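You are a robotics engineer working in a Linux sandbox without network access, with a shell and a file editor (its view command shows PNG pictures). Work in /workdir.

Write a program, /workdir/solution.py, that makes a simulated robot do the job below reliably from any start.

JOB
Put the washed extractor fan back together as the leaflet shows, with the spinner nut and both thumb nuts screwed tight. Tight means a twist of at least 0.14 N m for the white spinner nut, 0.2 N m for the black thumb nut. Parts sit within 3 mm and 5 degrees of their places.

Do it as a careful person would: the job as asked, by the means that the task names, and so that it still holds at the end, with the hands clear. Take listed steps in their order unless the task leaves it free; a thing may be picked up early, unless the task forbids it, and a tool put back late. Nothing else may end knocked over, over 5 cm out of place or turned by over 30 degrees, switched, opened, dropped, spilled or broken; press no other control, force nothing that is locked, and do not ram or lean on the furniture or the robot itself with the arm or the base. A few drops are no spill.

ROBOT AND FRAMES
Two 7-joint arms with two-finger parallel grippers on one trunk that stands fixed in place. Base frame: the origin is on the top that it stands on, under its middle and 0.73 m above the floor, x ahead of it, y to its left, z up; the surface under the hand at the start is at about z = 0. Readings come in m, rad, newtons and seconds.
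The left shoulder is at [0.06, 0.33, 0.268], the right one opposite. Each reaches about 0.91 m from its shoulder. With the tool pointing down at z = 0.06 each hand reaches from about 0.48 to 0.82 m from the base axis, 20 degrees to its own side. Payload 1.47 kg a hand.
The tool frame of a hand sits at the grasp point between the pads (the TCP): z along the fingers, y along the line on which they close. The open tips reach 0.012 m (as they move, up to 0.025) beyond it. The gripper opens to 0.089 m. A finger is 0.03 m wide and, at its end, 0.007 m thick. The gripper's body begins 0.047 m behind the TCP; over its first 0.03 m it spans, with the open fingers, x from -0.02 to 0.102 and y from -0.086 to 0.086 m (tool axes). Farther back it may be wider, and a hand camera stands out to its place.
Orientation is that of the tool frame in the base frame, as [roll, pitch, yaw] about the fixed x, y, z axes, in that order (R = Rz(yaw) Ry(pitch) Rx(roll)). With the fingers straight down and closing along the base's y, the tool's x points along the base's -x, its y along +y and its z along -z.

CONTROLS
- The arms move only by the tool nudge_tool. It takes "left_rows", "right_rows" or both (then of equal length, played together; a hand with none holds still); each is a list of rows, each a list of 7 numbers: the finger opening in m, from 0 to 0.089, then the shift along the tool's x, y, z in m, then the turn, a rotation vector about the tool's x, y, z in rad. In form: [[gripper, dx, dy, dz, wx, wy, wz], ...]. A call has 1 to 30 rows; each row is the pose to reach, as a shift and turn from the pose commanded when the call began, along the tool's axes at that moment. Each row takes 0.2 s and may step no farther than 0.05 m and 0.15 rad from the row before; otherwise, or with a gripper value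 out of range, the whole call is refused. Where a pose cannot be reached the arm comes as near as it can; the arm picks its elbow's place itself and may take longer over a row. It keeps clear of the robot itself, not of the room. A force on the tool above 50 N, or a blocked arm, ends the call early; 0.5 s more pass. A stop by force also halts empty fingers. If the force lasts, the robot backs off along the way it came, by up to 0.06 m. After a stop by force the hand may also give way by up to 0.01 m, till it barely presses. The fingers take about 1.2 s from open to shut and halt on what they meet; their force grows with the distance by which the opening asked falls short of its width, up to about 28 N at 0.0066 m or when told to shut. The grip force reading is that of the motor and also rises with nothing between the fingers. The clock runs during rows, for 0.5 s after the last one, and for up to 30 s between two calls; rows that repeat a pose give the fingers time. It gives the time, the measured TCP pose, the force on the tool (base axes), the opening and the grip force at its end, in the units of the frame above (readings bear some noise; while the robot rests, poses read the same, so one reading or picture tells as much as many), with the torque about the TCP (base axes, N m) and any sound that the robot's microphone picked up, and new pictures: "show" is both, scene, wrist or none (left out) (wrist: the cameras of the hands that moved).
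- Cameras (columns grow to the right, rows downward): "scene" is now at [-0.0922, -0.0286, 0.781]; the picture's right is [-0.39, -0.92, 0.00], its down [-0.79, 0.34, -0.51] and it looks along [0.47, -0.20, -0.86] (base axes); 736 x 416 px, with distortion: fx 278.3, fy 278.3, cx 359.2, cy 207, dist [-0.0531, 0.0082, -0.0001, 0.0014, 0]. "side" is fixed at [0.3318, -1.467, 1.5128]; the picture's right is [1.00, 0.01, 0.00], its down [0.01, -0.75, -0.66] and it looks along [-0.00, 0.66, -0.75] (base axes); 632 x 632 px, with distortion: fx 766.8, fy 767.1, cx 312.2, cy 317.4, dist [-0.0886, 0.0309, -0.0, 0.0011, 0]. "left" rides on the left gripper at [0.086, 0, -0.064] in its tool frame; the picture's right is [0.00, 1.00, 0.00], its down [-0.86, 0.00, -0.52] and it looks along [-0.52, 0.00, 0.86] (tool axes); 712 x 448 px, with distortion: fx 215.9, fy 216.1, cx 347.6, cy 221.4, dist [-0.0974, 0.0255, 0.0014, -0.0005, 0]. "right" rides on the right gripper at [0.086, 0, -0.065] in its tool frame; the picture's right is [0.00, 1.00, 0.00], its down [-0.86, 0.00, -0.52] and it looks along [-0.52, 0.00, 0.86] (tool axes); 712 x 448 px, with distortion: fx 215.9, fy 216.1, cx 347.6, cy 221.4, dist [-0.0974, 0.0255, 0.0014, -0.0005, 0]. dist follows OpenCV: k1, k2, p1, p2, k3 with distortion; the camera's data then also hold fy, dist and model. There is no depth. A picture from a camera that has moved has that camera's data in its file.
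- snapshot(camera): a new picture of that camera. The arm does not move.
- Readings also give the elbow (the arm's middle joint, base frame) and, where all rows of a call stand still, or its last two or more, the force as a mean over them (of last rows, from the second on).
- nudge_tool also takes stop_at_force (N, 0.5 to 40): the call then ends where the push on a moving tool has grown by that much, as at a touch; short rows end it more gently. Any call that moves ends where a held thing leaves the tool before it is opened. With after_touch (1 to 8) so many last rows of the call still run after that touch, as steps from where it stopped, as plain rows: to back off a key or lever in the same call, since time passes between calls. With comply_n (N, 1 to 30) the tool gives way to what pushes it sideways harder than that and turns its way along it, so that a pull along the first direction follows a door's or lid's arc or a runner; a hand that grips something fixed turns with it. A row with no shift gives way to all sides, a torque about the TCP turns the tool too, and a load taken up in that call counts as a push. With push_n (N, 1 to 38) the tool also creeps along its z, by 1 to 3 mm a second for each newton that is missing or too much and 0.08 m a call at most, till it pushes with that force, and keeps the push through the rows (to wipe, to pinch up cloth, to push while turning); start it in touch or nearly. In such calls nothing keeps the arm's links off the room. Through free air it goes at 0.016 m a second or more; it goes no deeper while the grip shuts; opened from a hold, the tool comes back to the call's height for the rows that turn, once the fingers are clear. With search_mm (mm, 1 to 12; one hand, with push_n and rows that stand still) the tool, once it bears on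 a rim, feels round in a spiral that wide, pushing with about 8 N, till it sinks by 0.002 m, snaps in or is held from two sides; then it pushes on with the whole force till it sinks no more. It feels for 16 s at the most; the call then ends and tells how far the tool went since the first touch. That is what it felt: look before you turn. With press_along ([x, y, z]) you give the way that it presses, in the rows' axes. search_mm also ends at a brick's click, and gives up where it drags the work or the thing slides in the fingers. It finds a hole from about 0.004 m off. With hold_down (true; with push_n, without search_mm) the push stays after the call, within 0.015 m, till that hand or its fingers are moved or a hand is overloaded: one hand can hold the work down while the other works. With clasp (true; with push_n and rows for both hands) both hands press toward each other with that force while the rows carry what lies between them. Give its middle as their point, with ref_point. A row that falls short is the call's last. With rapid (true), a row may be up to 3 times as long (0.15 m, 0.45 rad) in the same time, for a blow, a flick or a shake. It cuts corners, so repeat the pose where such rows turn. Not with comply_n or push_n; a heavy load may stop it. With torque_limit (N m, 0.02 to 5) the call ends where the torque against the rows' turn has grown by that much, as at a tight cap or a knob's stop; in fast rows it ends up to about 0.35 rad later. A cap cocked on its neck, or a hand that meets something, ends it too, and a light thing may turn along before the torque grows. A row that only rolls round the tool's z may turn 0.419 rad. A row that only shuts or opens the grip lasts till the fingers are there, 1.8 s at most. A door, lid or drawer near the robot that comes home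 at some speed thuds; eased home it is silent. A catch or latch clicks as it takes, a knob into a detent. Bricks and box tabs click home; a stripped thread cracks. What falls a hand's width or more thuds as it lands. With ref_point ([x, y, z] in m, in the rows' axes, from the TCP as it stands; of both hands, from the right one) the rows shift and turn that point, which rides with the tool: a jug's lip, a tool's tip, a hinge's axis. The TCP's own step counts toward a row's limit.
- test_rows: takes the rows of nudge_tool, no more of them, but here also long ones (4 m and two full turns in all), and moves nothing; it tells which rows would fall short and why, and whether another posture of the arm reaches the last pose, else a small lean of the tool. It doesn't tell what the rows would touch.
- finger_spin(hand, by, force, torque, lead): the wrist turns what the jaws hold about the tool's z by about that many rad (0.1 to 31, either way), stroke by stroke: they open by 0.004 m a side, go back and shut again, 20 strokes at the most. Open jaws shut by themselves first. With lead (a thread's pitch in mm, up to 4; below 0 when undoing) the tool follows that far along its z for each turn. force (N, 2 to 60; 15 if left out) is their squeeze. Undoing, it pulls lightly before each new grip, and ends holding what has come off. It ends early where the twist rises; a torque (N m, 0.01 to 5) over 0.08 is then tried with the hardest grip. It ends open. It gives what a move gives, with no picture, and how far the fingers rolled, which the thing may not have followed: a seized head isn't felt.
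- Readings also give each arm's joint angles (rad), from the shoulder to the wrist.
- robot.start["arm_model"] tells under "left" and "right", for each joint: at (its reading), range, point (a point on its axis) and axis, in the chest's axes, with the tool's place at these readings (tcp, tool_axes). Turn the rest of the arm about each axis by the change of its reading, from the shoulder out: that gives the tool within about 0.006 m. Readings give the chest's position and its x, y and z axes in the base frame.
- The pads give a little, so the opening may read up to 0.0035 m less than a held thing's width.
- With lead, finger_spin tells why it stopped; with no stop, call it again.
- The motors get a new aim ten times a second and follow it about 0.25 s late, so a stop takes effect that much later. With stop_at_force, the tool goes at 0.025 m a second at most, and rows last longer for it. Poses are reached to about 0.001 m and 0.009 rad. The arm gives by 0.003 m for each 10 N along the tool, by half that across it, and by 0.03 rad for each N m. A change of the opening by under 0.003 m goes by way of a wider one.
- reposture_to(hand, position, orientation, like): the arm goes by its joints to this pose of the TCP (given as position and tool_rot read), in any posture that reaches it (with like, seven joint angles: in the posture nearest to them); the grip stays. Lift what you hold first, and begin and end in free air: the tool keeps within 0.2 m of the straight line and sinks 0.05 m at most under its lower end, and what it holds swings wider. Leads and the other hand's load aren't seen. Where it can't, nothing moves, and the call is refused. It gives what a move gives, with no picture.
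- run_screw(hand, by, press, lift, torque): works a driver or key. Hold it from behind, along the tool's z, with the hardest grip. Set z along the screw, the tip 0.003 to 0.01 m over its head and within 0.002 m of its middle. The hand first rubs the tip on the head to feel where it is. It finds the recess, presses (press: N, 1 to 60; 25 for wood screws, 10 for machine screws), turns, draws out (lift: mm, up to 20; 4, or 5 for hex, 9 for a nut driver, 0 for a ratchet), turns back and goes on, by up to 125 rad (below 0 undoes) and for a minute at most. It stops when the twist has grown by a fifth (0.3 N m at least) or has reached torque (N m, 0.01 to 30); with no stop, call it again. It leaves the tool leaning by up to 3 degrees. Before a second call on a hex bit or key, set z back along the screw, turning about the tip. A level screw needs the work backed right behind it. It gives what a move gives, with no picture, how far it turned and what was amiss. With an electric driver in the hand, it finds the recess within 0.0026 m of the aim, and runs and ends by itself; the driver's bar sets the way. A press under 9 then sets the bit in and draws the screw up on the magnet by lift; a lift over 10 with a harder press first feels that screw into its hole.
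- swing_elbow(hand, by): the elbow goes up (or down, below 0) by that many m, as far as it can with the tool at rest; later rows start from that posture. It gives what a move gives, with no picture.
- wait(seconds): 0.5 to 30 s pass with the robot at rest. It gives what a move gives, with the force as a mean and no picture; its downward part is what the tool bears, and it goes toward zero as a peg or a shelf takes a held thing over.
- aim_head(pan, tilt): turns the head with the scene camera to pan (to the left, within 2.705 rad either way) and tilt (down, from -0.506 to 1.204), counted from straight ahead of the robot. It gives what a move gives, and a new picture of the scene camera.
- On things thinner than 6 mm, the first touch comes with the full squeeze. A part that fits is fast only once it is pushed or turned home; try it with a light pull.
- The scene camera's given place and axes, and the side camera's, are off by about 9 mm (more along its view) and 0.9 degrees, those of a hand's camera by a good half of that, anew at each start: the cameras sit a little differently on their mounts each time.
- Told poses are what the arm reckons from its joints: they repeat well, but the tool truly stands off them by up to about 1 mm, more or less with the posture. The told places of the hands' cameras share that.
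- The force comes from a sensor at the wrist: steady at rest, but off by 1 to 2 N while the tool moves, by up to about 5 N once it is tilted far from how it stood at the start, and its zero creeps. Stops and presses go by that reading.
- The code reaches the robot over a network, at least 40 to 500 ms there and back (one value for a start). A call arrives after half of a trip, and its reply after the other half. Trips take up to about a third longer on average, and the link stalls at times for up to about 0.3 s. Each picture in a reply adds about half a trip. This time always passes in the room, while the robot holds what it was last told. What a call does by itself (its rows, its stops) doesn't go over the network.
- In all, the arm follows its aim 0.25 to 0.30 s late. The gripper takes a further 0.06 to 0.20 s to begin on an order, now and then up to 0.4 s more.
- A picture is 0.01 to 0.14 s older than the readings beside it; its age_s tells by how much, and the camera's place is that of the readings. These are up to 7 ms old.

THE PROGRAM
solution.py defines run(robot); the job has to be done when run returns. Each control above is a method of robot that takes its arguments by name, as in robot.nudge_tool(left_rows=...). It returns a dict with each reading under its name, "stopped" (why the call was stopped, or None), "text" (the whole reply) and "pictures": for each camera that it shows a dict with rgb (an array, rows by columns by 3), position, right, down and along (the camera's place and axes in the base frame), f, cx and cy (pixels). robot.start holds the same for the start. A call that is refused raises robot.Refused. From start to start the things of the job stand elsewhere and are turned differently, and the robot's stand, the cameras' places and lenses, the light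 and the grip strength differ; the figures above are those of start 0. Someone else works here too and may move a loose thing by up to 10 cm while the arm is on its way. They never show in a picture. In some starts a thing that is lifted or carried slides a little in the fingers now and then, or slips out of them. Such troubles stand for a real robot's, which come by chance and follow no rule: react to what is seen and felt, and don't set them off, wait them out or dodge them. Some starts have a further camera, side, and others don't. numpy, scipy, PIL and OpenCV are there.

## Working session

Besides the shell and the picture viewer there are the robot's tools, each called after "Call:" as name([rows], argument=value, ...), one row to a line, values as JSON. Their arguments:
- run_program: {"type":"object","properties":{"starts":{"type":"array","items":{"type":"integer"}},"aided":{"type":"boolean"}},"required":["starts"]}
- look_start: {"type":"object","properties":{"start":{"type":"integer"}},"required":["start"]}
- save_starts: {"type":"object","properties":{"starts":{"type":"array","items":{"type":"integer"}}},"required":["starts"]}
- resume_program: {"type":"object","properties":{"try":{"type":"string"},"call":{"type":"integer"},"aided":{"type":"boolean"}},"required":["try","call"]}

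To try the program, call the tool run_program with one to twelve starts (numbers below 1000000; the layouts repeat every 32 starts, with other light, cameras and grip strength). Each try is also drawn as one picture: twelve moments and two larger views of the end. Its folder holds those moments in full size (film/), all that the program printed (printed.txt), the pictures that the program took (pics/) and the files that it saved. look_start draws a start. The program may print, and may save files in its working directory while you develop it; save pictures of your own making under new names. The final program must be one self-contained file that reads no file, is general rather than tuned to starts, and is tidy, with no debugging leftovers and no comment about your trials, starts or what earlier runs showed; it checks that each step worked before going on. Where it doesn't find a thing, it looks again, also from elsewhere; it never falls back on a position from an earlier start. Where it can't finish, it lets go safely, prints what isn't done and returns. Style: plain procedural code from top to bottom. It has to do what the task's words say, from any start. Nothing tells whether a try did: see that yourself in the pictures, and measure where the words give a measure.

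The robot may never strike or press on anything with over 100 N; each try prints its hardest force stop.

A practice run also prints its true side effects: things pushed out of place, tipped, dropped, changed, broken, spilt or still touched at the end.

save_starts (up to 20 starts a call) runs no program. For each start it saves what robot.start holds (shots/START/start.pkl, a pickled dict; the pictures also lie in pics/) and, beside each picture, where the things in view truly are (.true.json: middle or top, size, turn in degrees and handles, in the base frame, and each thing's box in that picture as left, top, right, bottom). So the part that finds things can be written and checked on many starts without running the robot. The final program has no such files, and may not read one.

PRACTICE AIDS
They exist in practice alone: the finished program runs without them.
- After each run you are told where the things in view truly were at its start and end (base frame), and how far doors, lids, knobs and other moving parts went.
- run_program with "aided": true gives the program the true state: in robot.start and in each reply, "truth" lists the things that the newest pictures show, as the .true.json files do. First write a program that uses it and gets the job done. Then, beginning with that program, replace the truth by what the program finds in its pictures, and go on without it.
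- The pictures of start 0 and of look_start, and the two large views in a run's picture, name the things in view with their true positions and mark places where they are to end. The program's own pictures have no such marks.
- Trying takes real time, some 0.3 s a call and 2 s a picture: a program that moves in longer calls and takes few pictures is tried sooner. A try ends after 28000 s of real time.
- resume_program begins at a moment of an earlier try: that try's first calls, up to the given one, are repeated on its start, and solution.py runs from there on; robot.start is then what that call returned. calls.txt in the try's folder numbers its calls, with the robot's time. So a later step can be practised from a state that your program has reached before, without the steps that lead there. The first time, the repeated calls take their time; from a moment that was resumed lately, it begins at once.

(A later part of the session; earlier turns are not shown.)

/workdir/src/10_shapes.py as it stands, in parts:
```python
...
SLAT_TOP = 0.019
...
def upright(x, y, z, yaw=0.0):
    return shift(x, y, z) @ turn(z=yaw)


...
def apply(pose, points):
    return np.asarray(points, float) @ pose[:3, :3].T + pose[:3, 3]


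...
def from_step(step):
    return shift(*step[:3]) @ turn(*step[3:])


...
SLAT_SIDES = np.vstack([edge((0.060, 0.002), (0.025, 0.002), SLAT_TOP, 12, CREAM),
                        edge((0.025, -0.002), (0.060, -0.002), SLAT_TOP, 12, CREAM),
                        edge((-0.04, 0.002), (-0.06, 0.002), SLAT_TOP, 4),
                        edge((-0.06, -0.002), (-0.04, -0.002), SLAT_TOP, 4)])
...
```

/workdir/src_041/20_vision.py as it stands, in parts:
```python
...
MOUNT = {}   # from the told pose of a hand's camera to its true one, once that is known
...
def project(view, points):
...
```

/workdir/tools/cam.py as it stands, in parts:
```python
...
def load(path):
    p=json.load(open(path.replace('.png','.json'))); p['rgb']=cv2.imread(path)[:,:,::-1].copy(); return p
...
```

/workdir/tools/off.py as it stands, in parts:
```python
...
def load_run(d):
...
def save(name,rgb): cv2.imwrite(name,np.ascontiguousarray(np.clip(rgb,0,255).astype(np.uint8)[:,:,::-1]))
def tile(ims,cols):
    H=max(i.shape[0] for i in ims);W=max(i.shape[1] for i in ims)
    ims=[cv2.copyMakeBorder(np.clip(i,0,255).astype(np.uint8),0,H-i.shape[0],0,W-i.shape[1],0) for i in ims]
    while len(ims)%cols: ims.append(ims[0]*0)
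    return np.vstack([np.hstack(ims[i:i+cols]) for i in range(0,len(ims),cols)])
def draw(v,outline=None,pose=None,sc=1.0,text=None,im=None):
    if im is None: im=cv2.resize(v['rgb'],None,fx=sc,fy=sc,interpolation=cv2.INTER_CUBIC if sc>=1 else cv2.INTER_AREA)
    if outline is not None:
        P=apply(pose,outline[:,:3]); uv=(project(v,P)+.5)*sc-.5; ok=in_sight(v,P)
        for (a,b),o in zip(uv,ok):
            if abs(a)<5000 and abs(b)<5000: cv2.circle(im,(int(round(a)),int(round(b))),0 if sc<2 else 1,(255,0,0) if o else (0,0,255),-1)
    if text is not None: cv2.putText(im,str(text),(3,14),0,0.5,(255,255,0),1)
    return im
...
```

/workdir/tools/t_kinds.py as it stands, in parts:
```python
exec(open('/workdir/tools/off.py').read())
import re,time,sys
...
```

View /tmp/a.png

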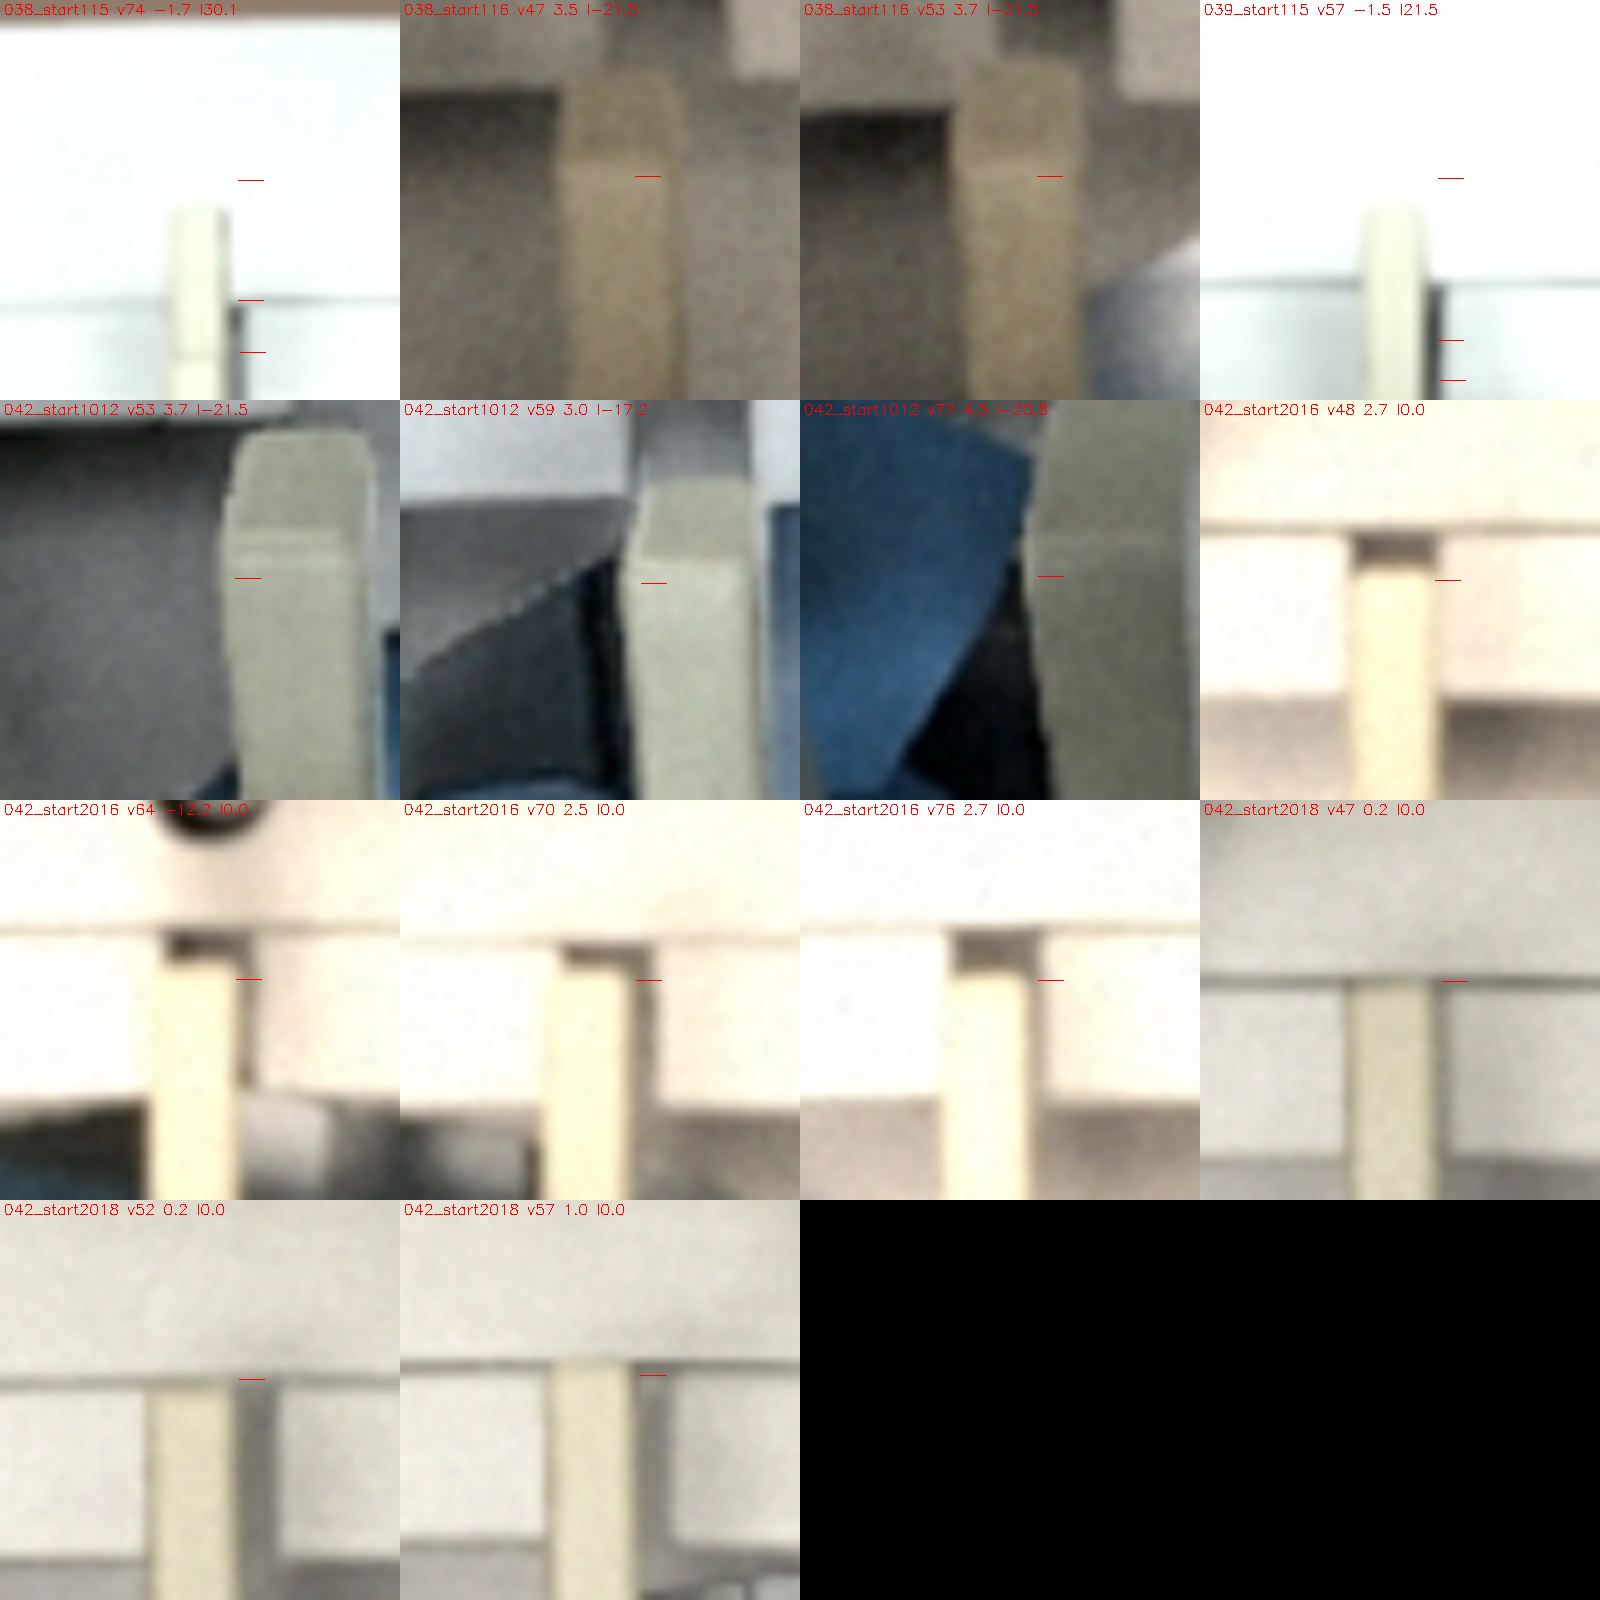

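```bash
cd /workdir && python3 tools/t_slatstat2.py 038,039,042 >/dev/null; python3 - <<'E'
import pickle,numpy as np
R=pickle.load(open('/tmp/slatR.pkl','rb'))
for run in sorted({r['run'] for r in R}):
    print(run[:3],run[9:].ljust(5),' '.join(f"{r['s'][1]:+.1f},{r['s'][5]:+.1f}{'L' if r['lean'] else ''}{'F' if 'FAIL' in r['seq'] else 'p' if len(r['seq'])>1 else ''}".ljust(11) for r in R if r['run']==run and r['first']))
E
echo; for f in runs/04[02]_*/log.txt runs/03[89]_*/log.txt; do awk -v f=$(echo $f | cut -d/ -f2) '/passed True/{p=1} /checkpoint/{p=0} p&&/in hand|lowered|pushed|searched|gauged/{ if(/in hand/){printf "\n%s ",f; print substr($0,index($0,"in hand")+7,160)} else printf "%s %s; ",$4,$5}' $f; done
```

```text
038 113   -0.4,+0.3p  -0.6,+0.4p  -0.6,+0.2F  -0.6,+0.3F  -0.9,+0.5F  -0.4,+0.4p  -0.8,+0.2p 
038 115   +0.9,-0.2Lp +1.2,-0.1F  +0.7,-0.1p  +0.9,-0.1Lp +0.9,-0.1   +0.7,-0.2Lp +1.2,-0.0  
038 116   -0.2,-0.3LF +0.1,-0.8LF -0.4,-0.1p  +0.1,-0.5LF -0.0,-0.4p  -0.0,-0.1   -0.5,+0.0p 
038 129   +0.3,+0.4L  +0.9,-0.0   +0.9,-0.0p  +0.7,-0.0   +0.9,-0.2   +0.7,-0.1   +1.0,-0.0p 
038 134   +1.1,-0.1   +1.1,-0.1p  +0.7,-0.1p  +1.0,-0.2   +0.8,-0.1p  +1.1,-0.1   -1.0,+0.1p 
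038 135   +0.5,-0.2   +0.8,-0.1   +0.4,-0.2p  +1.1,-0.2   +0.7,-0.2   +0.5,-0.2p  +1.1,-0.3p 
038 151   +0.1,-0.0L  -0.2,-0.1   -0.1,-0.2   -0.0,-0.2   -0.2,-0.2   +0.5,-0.3p  -0.5,-0.1  
038 154   -0.3,-0.2   -0.8,-0.3p  -0.3,-0.2p  +0.1,-0.3   -0.7,-0.3F  -0.0,-0.3   +0.2,-0.2  
038 159   -1.1,-0.2Lp -0.5,-0.1   -0.3,-0.1   -0.3,-0.2Lp -0.2,-0.1   -0.3,-0.2   -0.0,-0.2L 
038 61    -0.9,-0.2p  -1.1,-0.1   -1.1,-0.0p  -0.4,-0.1   -0.8,-0.1p  -0.8,-0.1p  -0.7,+0.0p 
038 76    +0.5,+0.0   +0.3,-0.0   +0.2,-0.0   +0.6,+0.0p  +0.1,-0.0   +0.1,+0.0p  +0.1,+0.0p 
038 78    +0.0,-0.3p  +0.1,-0.2   +0.0,-0.2   +0.1,-0.2   -0.2,-0.2p  -0.1,-0.2   +0.2,-0.2  
039 115   +0.9,-0.2Lp +0.7,-0.0   +0.8,-0.0Lp +1.2,-0.0   +0.7,-0.2L  +0.8,-0.0p  +1.1,-0.0  
039 129   +0.6,-0.2   +0.7,-0.1   +1.0,-0.1L  +0.4,-0.1p  +0.9,-0.2   +0.8,-0.1   +0.7,-0.1  
039 151   -0.3,-0.2   -0.1,-0.2   -0.3,-0.3p  -0.1,-0.3p  +0.4,-0.4p  +0.1,-0.2   -0.2,-0.1L 
039 162   -1.2,+0.1F  -1.0,+0.1p  -1.4,+0.7F  -1.0,+0.1p  -1.3,+0.7p  -1.4,+0.7F  -1.5,+0.7  
039 169   +0.3,-0.3   +0.4,-0.3   +0.7,-0.3p  +0.6,-0.2   +0.5,-0.3p  +0.6,-0.3   +0.6,-0.3p 
039 170   -0.0,+0.2p  -0.1,+0.4p  +0.2,+0.4   -0.2,+0.3   +0.2,+0.3   +0.2,+0.3   +0.2,+0.5  
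039 173   -1.2,-0.2p  -1.2,-0.2p  -1.5,-0.2F  -1.3,-0.3p  -1.1,-0.3p  -1.4,-0.2   -1.0,-0.1  
039 181   +0.8,-0.5F  -0.3,+0.6p  -0.1,+0.7   +0.0,+0.5F  -0.2,+0.5   -0.2,+0.4   +0.0,+0.6  
039 185   +1.2,-0.2   +0.5,-0.2p  +0.9,-0.2   +0.8,-0.2p  +1.0,-0.2   +0.8,-0.2   +0.4,-0.3F 
039 187   -0.9,-0.5p  -0.9,-0.4p  -0.6,-0.4   -1.4,-0.4F  -0.7,-0.4p  -0.5,-0.3   -0.8,-0.4F 
039 190   +0.6,+0.3   +1.0,+0.2p  +0.7,+0.2   +1.0,+0.2p  +1.3,+0.1p  +0.6,+0.3F  +1.1,+0.3F 
039 76    +0.0,-0.2p  -0.3,-0.1p  +0.1,-0.2   -0.0,-0.1   +0.2,-0.2   +0.3,-0.2  
042 1007  +0.2,+0.1p  -0.8,+0.1p  +0.1,-0.2p  +0.5,-0.1p  +0.2,+0.1p  +0.9,+0.0p  +0.7,+0.0p 
042 1012  -0.5,-1.7F  -1.9,-0.2LF -1.4,-0.8LF -0.4,-1.9F  -2.7,+0.2F  -1.3,-1.0LF -1.3,-0.5  
042 1016  -0.0,-0.2   -0.0,-0.3p  +0.1,-0.3   +0.2,-0.3p  -0.2,-0.3p  -0.2,-0.2p  -0.1,-0.2  
042 2016  +0.8,-0.5F  +1.0,-0.4   +0.7,-0.5p  +0.9,-0.4F  +1.1,-0.5F  +1.2,-0.4F  +1.0,-0.5p 
042 2018  +0.9,-0.3p  +0.8,-0.3   +0.9,-0.3   +0.9,-0.4p  +0.8,-0.3   +0.9,-0.4   +0.6,-0.3  
042 2019  -0.3,-0.6   -1.0,-0.4   -0.7,-0.4   -0.7,-0.4p  -0.7,-0.4p  -0.2,-0.5   +0.3,-0.1F 
042 2020  -1.2,-0.2p  -1.0,-0.2p  -1.2,-0.2p  -0.8,-0.1   -0.7,-0.2F  -1.1,-0.3   -1.1,-0.1p 
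042 2021  -0.4,-0.3   -0.3,-0.3   -0.2,-0.3   -0.3,-0.3F  -0.3,-0.3p  -0.4,-0.4   -0.3,-0.3p 
042 2022  +1.2,+0.2   +1.0,-0.0   +1.2,+0.0p  +1.5,+0.0F  +1.3,-0.0   +1.3,+0.1   +1.2,+0.0  
042 2023  +0.8,-0.4F  +0.9,-0.4p  +1.0,-0.3p  +0.8,-0.3p  +1.0,-0.3p  +0.9,-0.3p  +1.3,-0.2  
042 2024  +0.1,-0.2L  +0.4,-0.4   -0.1,-0.5p  -0.1,-0.4   +0.2,-0.5   +0.3,-0.5   +0.1,-0.4  
042 2026  -1.3,+0.0   -1.4,+0.1p  -1.5,+0.0p  -1.4,+0.0p  -1.0,-0.0   -1.1,+0.0F  -1.3,+0.1F 


040_start193  [ 2.2  1.   0.   0.   0.  -0.6] 0 step 0.097 nominal [311.3  49.9 115.8 -90.4] truth [([311, 49], [115, 135], 179.0, 0)]
lowered 0.6; 
040_start198  [-2.2 -0.   0.   0.  -0.  -0.4] 0 step 0.106 nominal [ 264.1 -199.2  117.8  -89.8] truth [([265, -198], [117, 136], 0.0, 0)]
lowered -0.0; 
040_start200  [-2.2 -0.7  0.   0.  -0.  -0.7] 0 step 0.146 nominal [335.4  52.  115.4 -90.2] truth [([336, 55], [115, 134], 0.0, 0)]
lowered 7.7; pushed 0.2; gauged -0.4; 
040_start200  [-2.  -0.6  0.  -0.  -0.  -0.5] 0 step 0.135 nominal [309.8  50.  115.7 -90. ] truth [([310, 52], [116, 135], 180.0, 0)]
lowered 7.1; pushed 0.2; 
040_start208  [ 0.2 -0.1  0.  -0.  -0.  -0.4] 0 step 0.107 nominal [ 314.  -198.6  116.2  -89.7] truth [([314, -197], [117, 136], 180.0, 0)]
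lowered 6.0; pushed -1.1; 
040_start211  [ 1.   0.   0.   0.  -0.  -0.3] 0 step 0.119 nominal [263.3 100.6 114.5 -89.6] truth [([264, 100], [114, 134], 0.0, 0)]
lowered 0.2; 
040_start223  [-0.5 -0.   0.  -0.  -0.  -0.6] 0 step 0.121 nominal [264.1   2.2 116.4 -90.7] truth [([264, 2], [116, 135], -1.0, 0)]
lowered 7.7; pushed 1.7; 
042_start2019  [ 1.   0.3  0.   0.   0.  -0.1] 0 step 0.111 nominal [ 262.1 -199.1  113.6  -89.7] truth [([262, -199], [110, 130], 180.0, 0)]
lowered 9.4; pushed 3.0; pushed 3.0; gauged -3.0; 
042_start2019  [ 0.  -0.  -0.  -0.  -0.   0.1] 0 step 0.112 nominal [ 262.7 -200.9  115.9  -89.7] truth [([262, -200], [115, 135], 180.0, 0)]
lowered 0.1; 
038_start134  [-0.5 -1.   0.  -0.  -0.   0.1] 0 step 0.141 nominal [ 266.4 -198.   114.3  -89.9] truth [([266, -197], [113, 132], 180.0, 0)]
lowered 8.2; pushed 1.1; 
```

```bash
cd /workdir && cat > /tmp/t2.py <<'E'
exec(open('/workdir/tools/off.py').read())
R=pickle.load(open('/tmp/slatR.pkl','rb'))
sel=[r for r in R if r['run']=='042_start1012' and r['first']]+[r for r in R if r['run']=='039_start162' and r['first']][2:3]
ims=[]; cache={}
for r in sel[:8]:
    if r['run'] not in cache: cache={r['run']:load_run(r['run'])}
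    v=cache[r['run']][r['v']]; MOUNT[v['hand']]=v['mount']; v={**v,'gap':0.012}
    pose=upright(*r['n'][:3]/1000,np.radians(r['n'][3]))
    fit=pose@from_step(r['s']*np.r_[0,1e-3,1e-3,0,0,np.pi/180])
    im=draw(v,SLAT_SIDES,fit,sc=4)
    c=project(v,apply(pose,[[0.02,0,SLAT_TOP]]))[0].astype(int)
    im=im[max(c[1]-130,0)*4:(c[1]+70)*4,(c[0]-50)*4:(c[0]+50)*4].copy()
    cv2.putText(im,f"v{r['v']} {r['s'][[1,5]]} l{r['lean']}",(3,14),0,0.5,(255,255,0),1)
    ims.append(im)
save('/tmp/a.png',tile(ims,4))
E
python3 /tmp/t2.py; awk '/checkpoint 7$/,/checkpoint 15$/' runs/042_start1012/log.txt | grep -E "in hand|lowered|pushed|searched|gauged|checkpoint" | cut -c1-150
```

```text
[439 c251 v44] checkpoint 7
[474 c267 v47]   in hand [ 0.5 -0.5  0.   0.   0.  -1.7] 0 step 0.128 nominal [395.6  -0.8 115.8 -89.8] truth [([395, 0], [116, 135], 0.0, 0)]
[477 c269 v47]   lowered 7.7 [394.3  -0.7 124.6 -88.8] F[-0.3 -0.5  0. ] M[ 0.09 -0.13 -0.03] gap 4.0 grip 26.0 stop stopped in row 4 (right hand): th
[479 c270 v47]   pushed 6.6 [394.5  -1.  123.5 -89.2] F[-0.2 -0.1  2.2] M[-0.13 -0.13 -0.2 ] gap 4.0 grip 25.3 stop None
[482 c272 v47]   gauged 0.2 [427.1  -1.2 116.7 -88.3] F[-0.5 -0.7  0.2] M[ 0.15 -0.13  0.01] gap 4.0 grip 25.6 stop stopped in row 7 (right hand): the
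[484 c274 v48]   in hand [ 0.   0.   0.   0.   0.  -0.1] 0 step 0.101 nominal [393.4  -1.3 115.2 -90.4] truth [([393, -1], [115, 135], 1.0, 0)]
[486 c276 v48]   lowered 7.7 [393.4  -1.6 124.4 -88.7] F[-0.4 -0.7 -1. ] M[ 0.14 -0.06 -0.01] gap 4.0 grip 25.3 stop stopped in row 4 (right hand): th
[488 c277 v48]   pushed 2.0 [394.4  -1.9 118.7 -89.1] F[ 1.7 -1.  -0.4] M[ 0.09 -0.18 -0.21] gap 4.0 grip 25.8 stop None
[493 c282 v50] checkpoint 8
[525 c300 v53]   in hand [ 3.7 -1.9  0.   0.  -0.  -0.2] 0 step 0.155 nominal [373.6  -1.1 116.2 -90.1] truth [([373, -1], [116, 135], 0.0, 0)]
[528 c303 v53]   lowered 7.9 [373.4  -1.8 127.8 -89.6] F[-0.4 -0.9  0.5] M[ 0.21 -0.08 -0.04] gap 4.0 grip 25.6 stop stopped in row 4 (right hand): th
[530 c304 v53]   pushed 6.8 [373.7  -1.6 126.7 -89.5] F[-0.5 -0.4  3.4] M[ 0.52 -0.1  -0.05] gap 4.0 grip 26.1 stop None
[534 c306 v53]   gauged 0.1 [428.4  -1.8 119.8 -89.5] F[-0.5 -0.6  0.2] M[ 0.15 -0.06  0.  ] gap 4.0 grip 26.1 stop stopped in row 7 (right hand): the
[535 c308 v54]   in hand [ 0.2 -0.4 -0.   0.  -0.   0.2] 0 step 0.136 nominal [370.3  -1.5 116.1 -89.7] truth [([372, 3], [115, 135], 0.0, 0)]
[538 c310 v54]   lowered 8.0 [372.7  -1.8 127.8 -90.6] F[-0.4 -0.5  0.3] M[ 0.13 -0.07 -0.01] gap 4.0 grip 25.5 stop stopped in row 4 (right hand): th
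[540 c311 v54]   pushed 6.3 [373.1  -1.1 126.1 -90.5] F[-0.3 -0.3  3.1] M[ 0.44 -0.08 -0.02] gap 4.0 grip 25.6 stop None
[541 c312 v54]   pushed 5.5 [373.2  -1.6 125.3 -90.5] F[-0.5 -0.1  3. ] M[ 0.44 -0.05  0.01] gap 4.0 grip 24.9 stop None
[548 c313 v54]   searched 0.6 [374.1  -5.2 120.3 -89.6] F[-0.8 -0.7  1.6] M[-0.03 -0.06 -0.02] gap 4.0 grip 26.1 stop stopped in row 3 (right hand): i
[552 c318 v56] checkpoint 9
[582 c337 v59]   in hand [ 3.  -1.4  0.   0.   0.  -0.8] 0 step 0.167 nominal [350.8  -0.9 116.6 -90.6] truth [([351, -1], [117, 136], -1.0, 0)]
[584 c339 v59]   lowered 8.0 [352.5  -2.5 126.7 -89.6] F[-0.5 -0.6  0.6] M[ 0.18 -0.06 -0.01] gap 4.0 grip 26.5 stop stopped in row 4 (right hand): th
[586 c340 v59]   pushed 7.4 [352.6  -1.9 126.1 -89.7] F[-0.6 -1.3  2.8] M[ 0.34 -0.04 -0.05] gap 4.0 grip 25.8 stop None
[590 c342 v59]   gauged 0.2 [429.6  -1.7 118.5 -89.1] F[-0.2 -0.2  0.2] M[ 0.14 -0.04  0.01] gap 4.0 grip 25.9 stop stopped in row 7 (right hand): the
[593 c344 v60]   in hand [ 0.  -0.1  0.  -0.  -0.  -0.1] 0 step 0.164 nominal [350.9  -2.6 117.2 -90.1] truth [([352, 1], [116, 137], 0.0, 0)]
[595 c346 v60]   lowered 8.7 [352.6  -1.6 127.2 -89.4] F[-0.3 -0.4 -0.7] M[ 0.11 -0.06 -0.01] gap 4.0 grip 25.8 stop stopped in row 4 (right hand): th
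[597 c347 v60]   pushed 7.9 [352.6  -1.3 126.4 -89.5] F[-2.2  0.3  3.7] M[ 0.12 -0.05 -0.08] gap 4.0 grip 25.5 stop None
[601 c348 v60]   searched 0.1 [351.6  -2.5 118.6 -89. ] F[-0.9 -0.6  0.3] M[ 0.12 -0.05 -0.01] gap 4.0 grip 25.7 stop stopped in row 3 (right hand): i
[606 c353 v62] checkpoint 10
[635 c368 v65]   in hand [ 0.7 -0.4  0.  -0.   0.  -1.9] 0 step 0.138 nominal [328.4  -0.7 115.7 -89.6] truth [([328, 0], [115, 135], 0.0, 0)]
[639 c372 v65]   lowered 8.7 [329.2   0.2 124.9 -88. ] F[-0.7 -0.1  0.4] M[ 0.12 -0.08 -0.01] gap 4.0 grip 25.8 stop stopped in row 4 (right hand): th
[641 c373 v65]   pushed 8.6 [329.3   0.2 124.8 -88.1] F[-2.5 -2.1  5.3] M[ 0.09 -0.03 -0.05] gap 4.0 grip 25.9 stop None
[645 c375 v65]   gauged -0.1 [428.8  -0.5 116.3 -88.1] F[-0.5 -0.4  0.9] M[ 0.25 -0.07  0.01] gap 4.0 grip 25.9 stop stopped in row 7 (right hand): th
[647 c377 v66]   in hand [ 0.   0.2  0.  -0.   0.  -0.1] 0 step 0.14 nominal [327.1  -1.  115.9 -89.9] truth [([327, 0], [116, 135], 2.0, 0)]
[650 c380 v66]   lowered 8.1 [328.8  -0.5 124.4 -88.2] F[-0.7 -0.2  0.2] M[ 0.11 -0.02 -0.01] gap 4.0 grip 25.6 stop stopped in row 4 (right hand): th
[652 c381 v66]   pushed 8.0 [329.1  -0.2 124.3 -88.3] F[-1.7 -1.5  2.8] M[ 0.12 -0.02 -0.07] gap 4.0 grip 25.9 stop None
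[657 c382 v66]   searched -0.2 [329.   -2.2 116.1 -89. ] F[-0.2 -0.4  0.6] M[ 0.11 -0.06  0.02] gap 4.0 grip 25.7 stop stopped in row 3 (right hand): 
[662 c387 v68] checkpoint 11
[692 c402 v71]   in hand [ 0.  -2.7 -0.  -0.   0.   0.2] 0 step 0.136 nominal [306.9  -1.  116.6 -89.5] truth [([306, -1], [116, 135], 0.0, 0)]
[694 c404 v71]   lowered 8.1 [308.8  -2.  124.3 -90. ] F[-0.6 -0.4  1.1] M[ 0.14 -0.05  0.02] gap 4.0 grip 26.1 stop stopped in row 4 (right hand): th
[696 c405 v71]   pushed 7.3 [308.9  -0.6 123.5 -90. ] F[-1.9 -1.4  4.9] M[0.43 0.02 0.  ] gap 4.0 grip 26.1 stop None
[700 c407 v71]   gauged -0.4 [429.2  -1.7 116.6 -89.7] F[-0.3 -0.7 -0.4] M[ 0.12 -0.04  0.01] gap 4.0 grip 26.1 stop stopped in row 7 (right hand): th
[703 c409 v72]   in hand [ 0.2  0.7 -0.   0.  -0.  -0.1] 0 step 0.135 nominal [305.6  -1.4 115.4 -89.5] truth [([308, -1], [116, 135], 0.0, 0)]
[705 c411 v72]   lowered 7.0 [307.8  -1.4 123.6 -89.7] F[-0.5 -0.2 -0.5] M[ 0.05 -0.09  0.02] gap 4.0 grip 25.9 stop stopped in row 4 (right hand): th
[707 c412 v72]   pushed -0.2 [308.3  -1.  116.4 -89.7] F[-0.5 -0.1  0.2] M[-0.01 -0.06  0.  ] gap 4.0 grip 26.1 stop None
[712 c417 v74] checkpoint 12
[741 c435 v77]   in hand [ 4.5 -1.3 -0.  -0.  -0.  -1. ] 0 step 0.17 nominal [286.3  -1.1 116.  -90.6] truth [([286, -1], [116, 135], -1.0, 0)]
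[745 c439 v77]   lowered 8.5 [284.4  -0.8 128.1 -89.3] F[ 0.  -0.7 -0.4] M[ 0.13 -0.01  0.01] gap 4.0 grip 25.7 stop stopped in row 4 (right hand): th
[747 c440 v77]   pushed 5.8 [284.4  -0.  125.4 -89.3] F[-0.2 -1.2  3. ] M[ 0.42 -0.01  0.02] gap 4.0 grip 25.6 stop None
[748 c441 v77]   pushed 4.4 [284.8  -0.3 124.  -89.2] F[-0.3 -0.8  4.4] M[0.4  0.05 0.08] gap 4.0 grip 25.8 stop None
[753 c443 v77]   gauged -1.8 [428.   -1.2 121.4 -89.2] F[-0.4 -0.6 -0.8] M[ 0.13 -0.06 -0.02] gap 4.0 grip 26.4 stop stopped in row 6 (right hand): th
[755 c445 v78]   in hand [-0.2 -0.   0.  -0.   0.  -0.1] 0 step 0.153 nominal [282.1  -1.4 115.9 -90.4] truth [([283, 4], [115, 139], 0.0, 2)]
[757 c447 v78]   lowered 3.6 [284.3  -0.5 125.  -89.3] F[-0.1 -0.5 -0.5] M[ 0.11 -0.02  0.01] gap 4.0 grip 25.6 stop stopped in row 4 (right hand): th
[759 c448 v78]   pushed 2.6 [284.6  -0.4 124.  -89.3] F[-0.1 -1.1  3.8] M[ 0.31  0.02 -0.01] gap 4.0 grip 25.6 stop None
[776 c449 v78]   searched 2.4 [285.2   0.6 123.8 -88.6] F[-1.5 -0.3  3.9] M[ 0.13  0.06 -0.2 ] gap 4.0 grip 26.6 stop None
[778 c450 v78]   pushed 2.3 [285.6   0.2 123.7 -89.3] F[ 0.3 -1.   4.5] M[ 0.06 -0.02  0.04] gap 4.0 grip 25.8 stop None
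[795 c465 v81]   in hand [-3.2 -1.7  0.   0.   0.  -0.6] 0 step 0.159 nominal [284.6  -0.4 115.3 -90.2] truth [([284, 4], [111, 139], 0.0, 3)]
[797 c467 v81]   lowered 11.7 [284.4  -2.3 128.2 -89.7] F[-0.2 -0.1 -0.4] M[ 0.03 -0.03  0.  ] gap 4.0 grip 25.2 stop stopped in row 3 (right hand): t
[799 c468 v81]   pushed 3.4 [284.4  -2.1 119.9 -89.7] F[-0.4 -0.4  3.6] M[-0.36 -0.01 -0.01] gap 4.0 grip 25.2 stop None
[801 c469 v81]   pushed 3.2 [284.5  -2.  119.7 -89.7] F[-0.5 -0.4  3.8] M[-0.35 -0.04 -0.02] gap 4.0 grip 25.5 stop None
[805 c471 v81]   gauged -4.8 [428.1  -4.4 121.3 -89.9] F[-0.1 -0.3 -0.3] M[ 0.06 -0.02  0.01] gap 4.0 grip 26.3 stop stopped in row 6 (right hand): th
[807 c473 v82]   in hand [-0.5  0.7 -0.  -0.   0.  -0.1] 0 step 0.142 nominal [282.6   1.3 115.8 -90.4] truth [([284, 2], [117, 143], 0.0, 2)]
[811 c477 v82]   lowered -2.1 [284.   -3.1 119.3 -89.8] F[ 0.  -0.4 -0.6] M[ 0.07 -0.01  0.02] gap 4.0 grip 25.7 stop None
[816 c482 v84] checkpoint 13
[844 c497 v87]   in hand [ 0.2 -1.3  0.  -0.  -0.  -0.5] 0 step 0.154 nominal [260.5   1.5 115.7 -90.2] truth [([260, 2], [115, 135], 0.0, 0)]
[847 c499 v87]   lowered 0.0 [262.2   0.9 116.6 -89.8] F[-0.4  0.1  0.1] M[ 0.05 -0.06  0.03] gap 4.0 grip 25.8 stop stopped in row 4 (right hand): th
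[852 c504 v89] checkpoint 15
```

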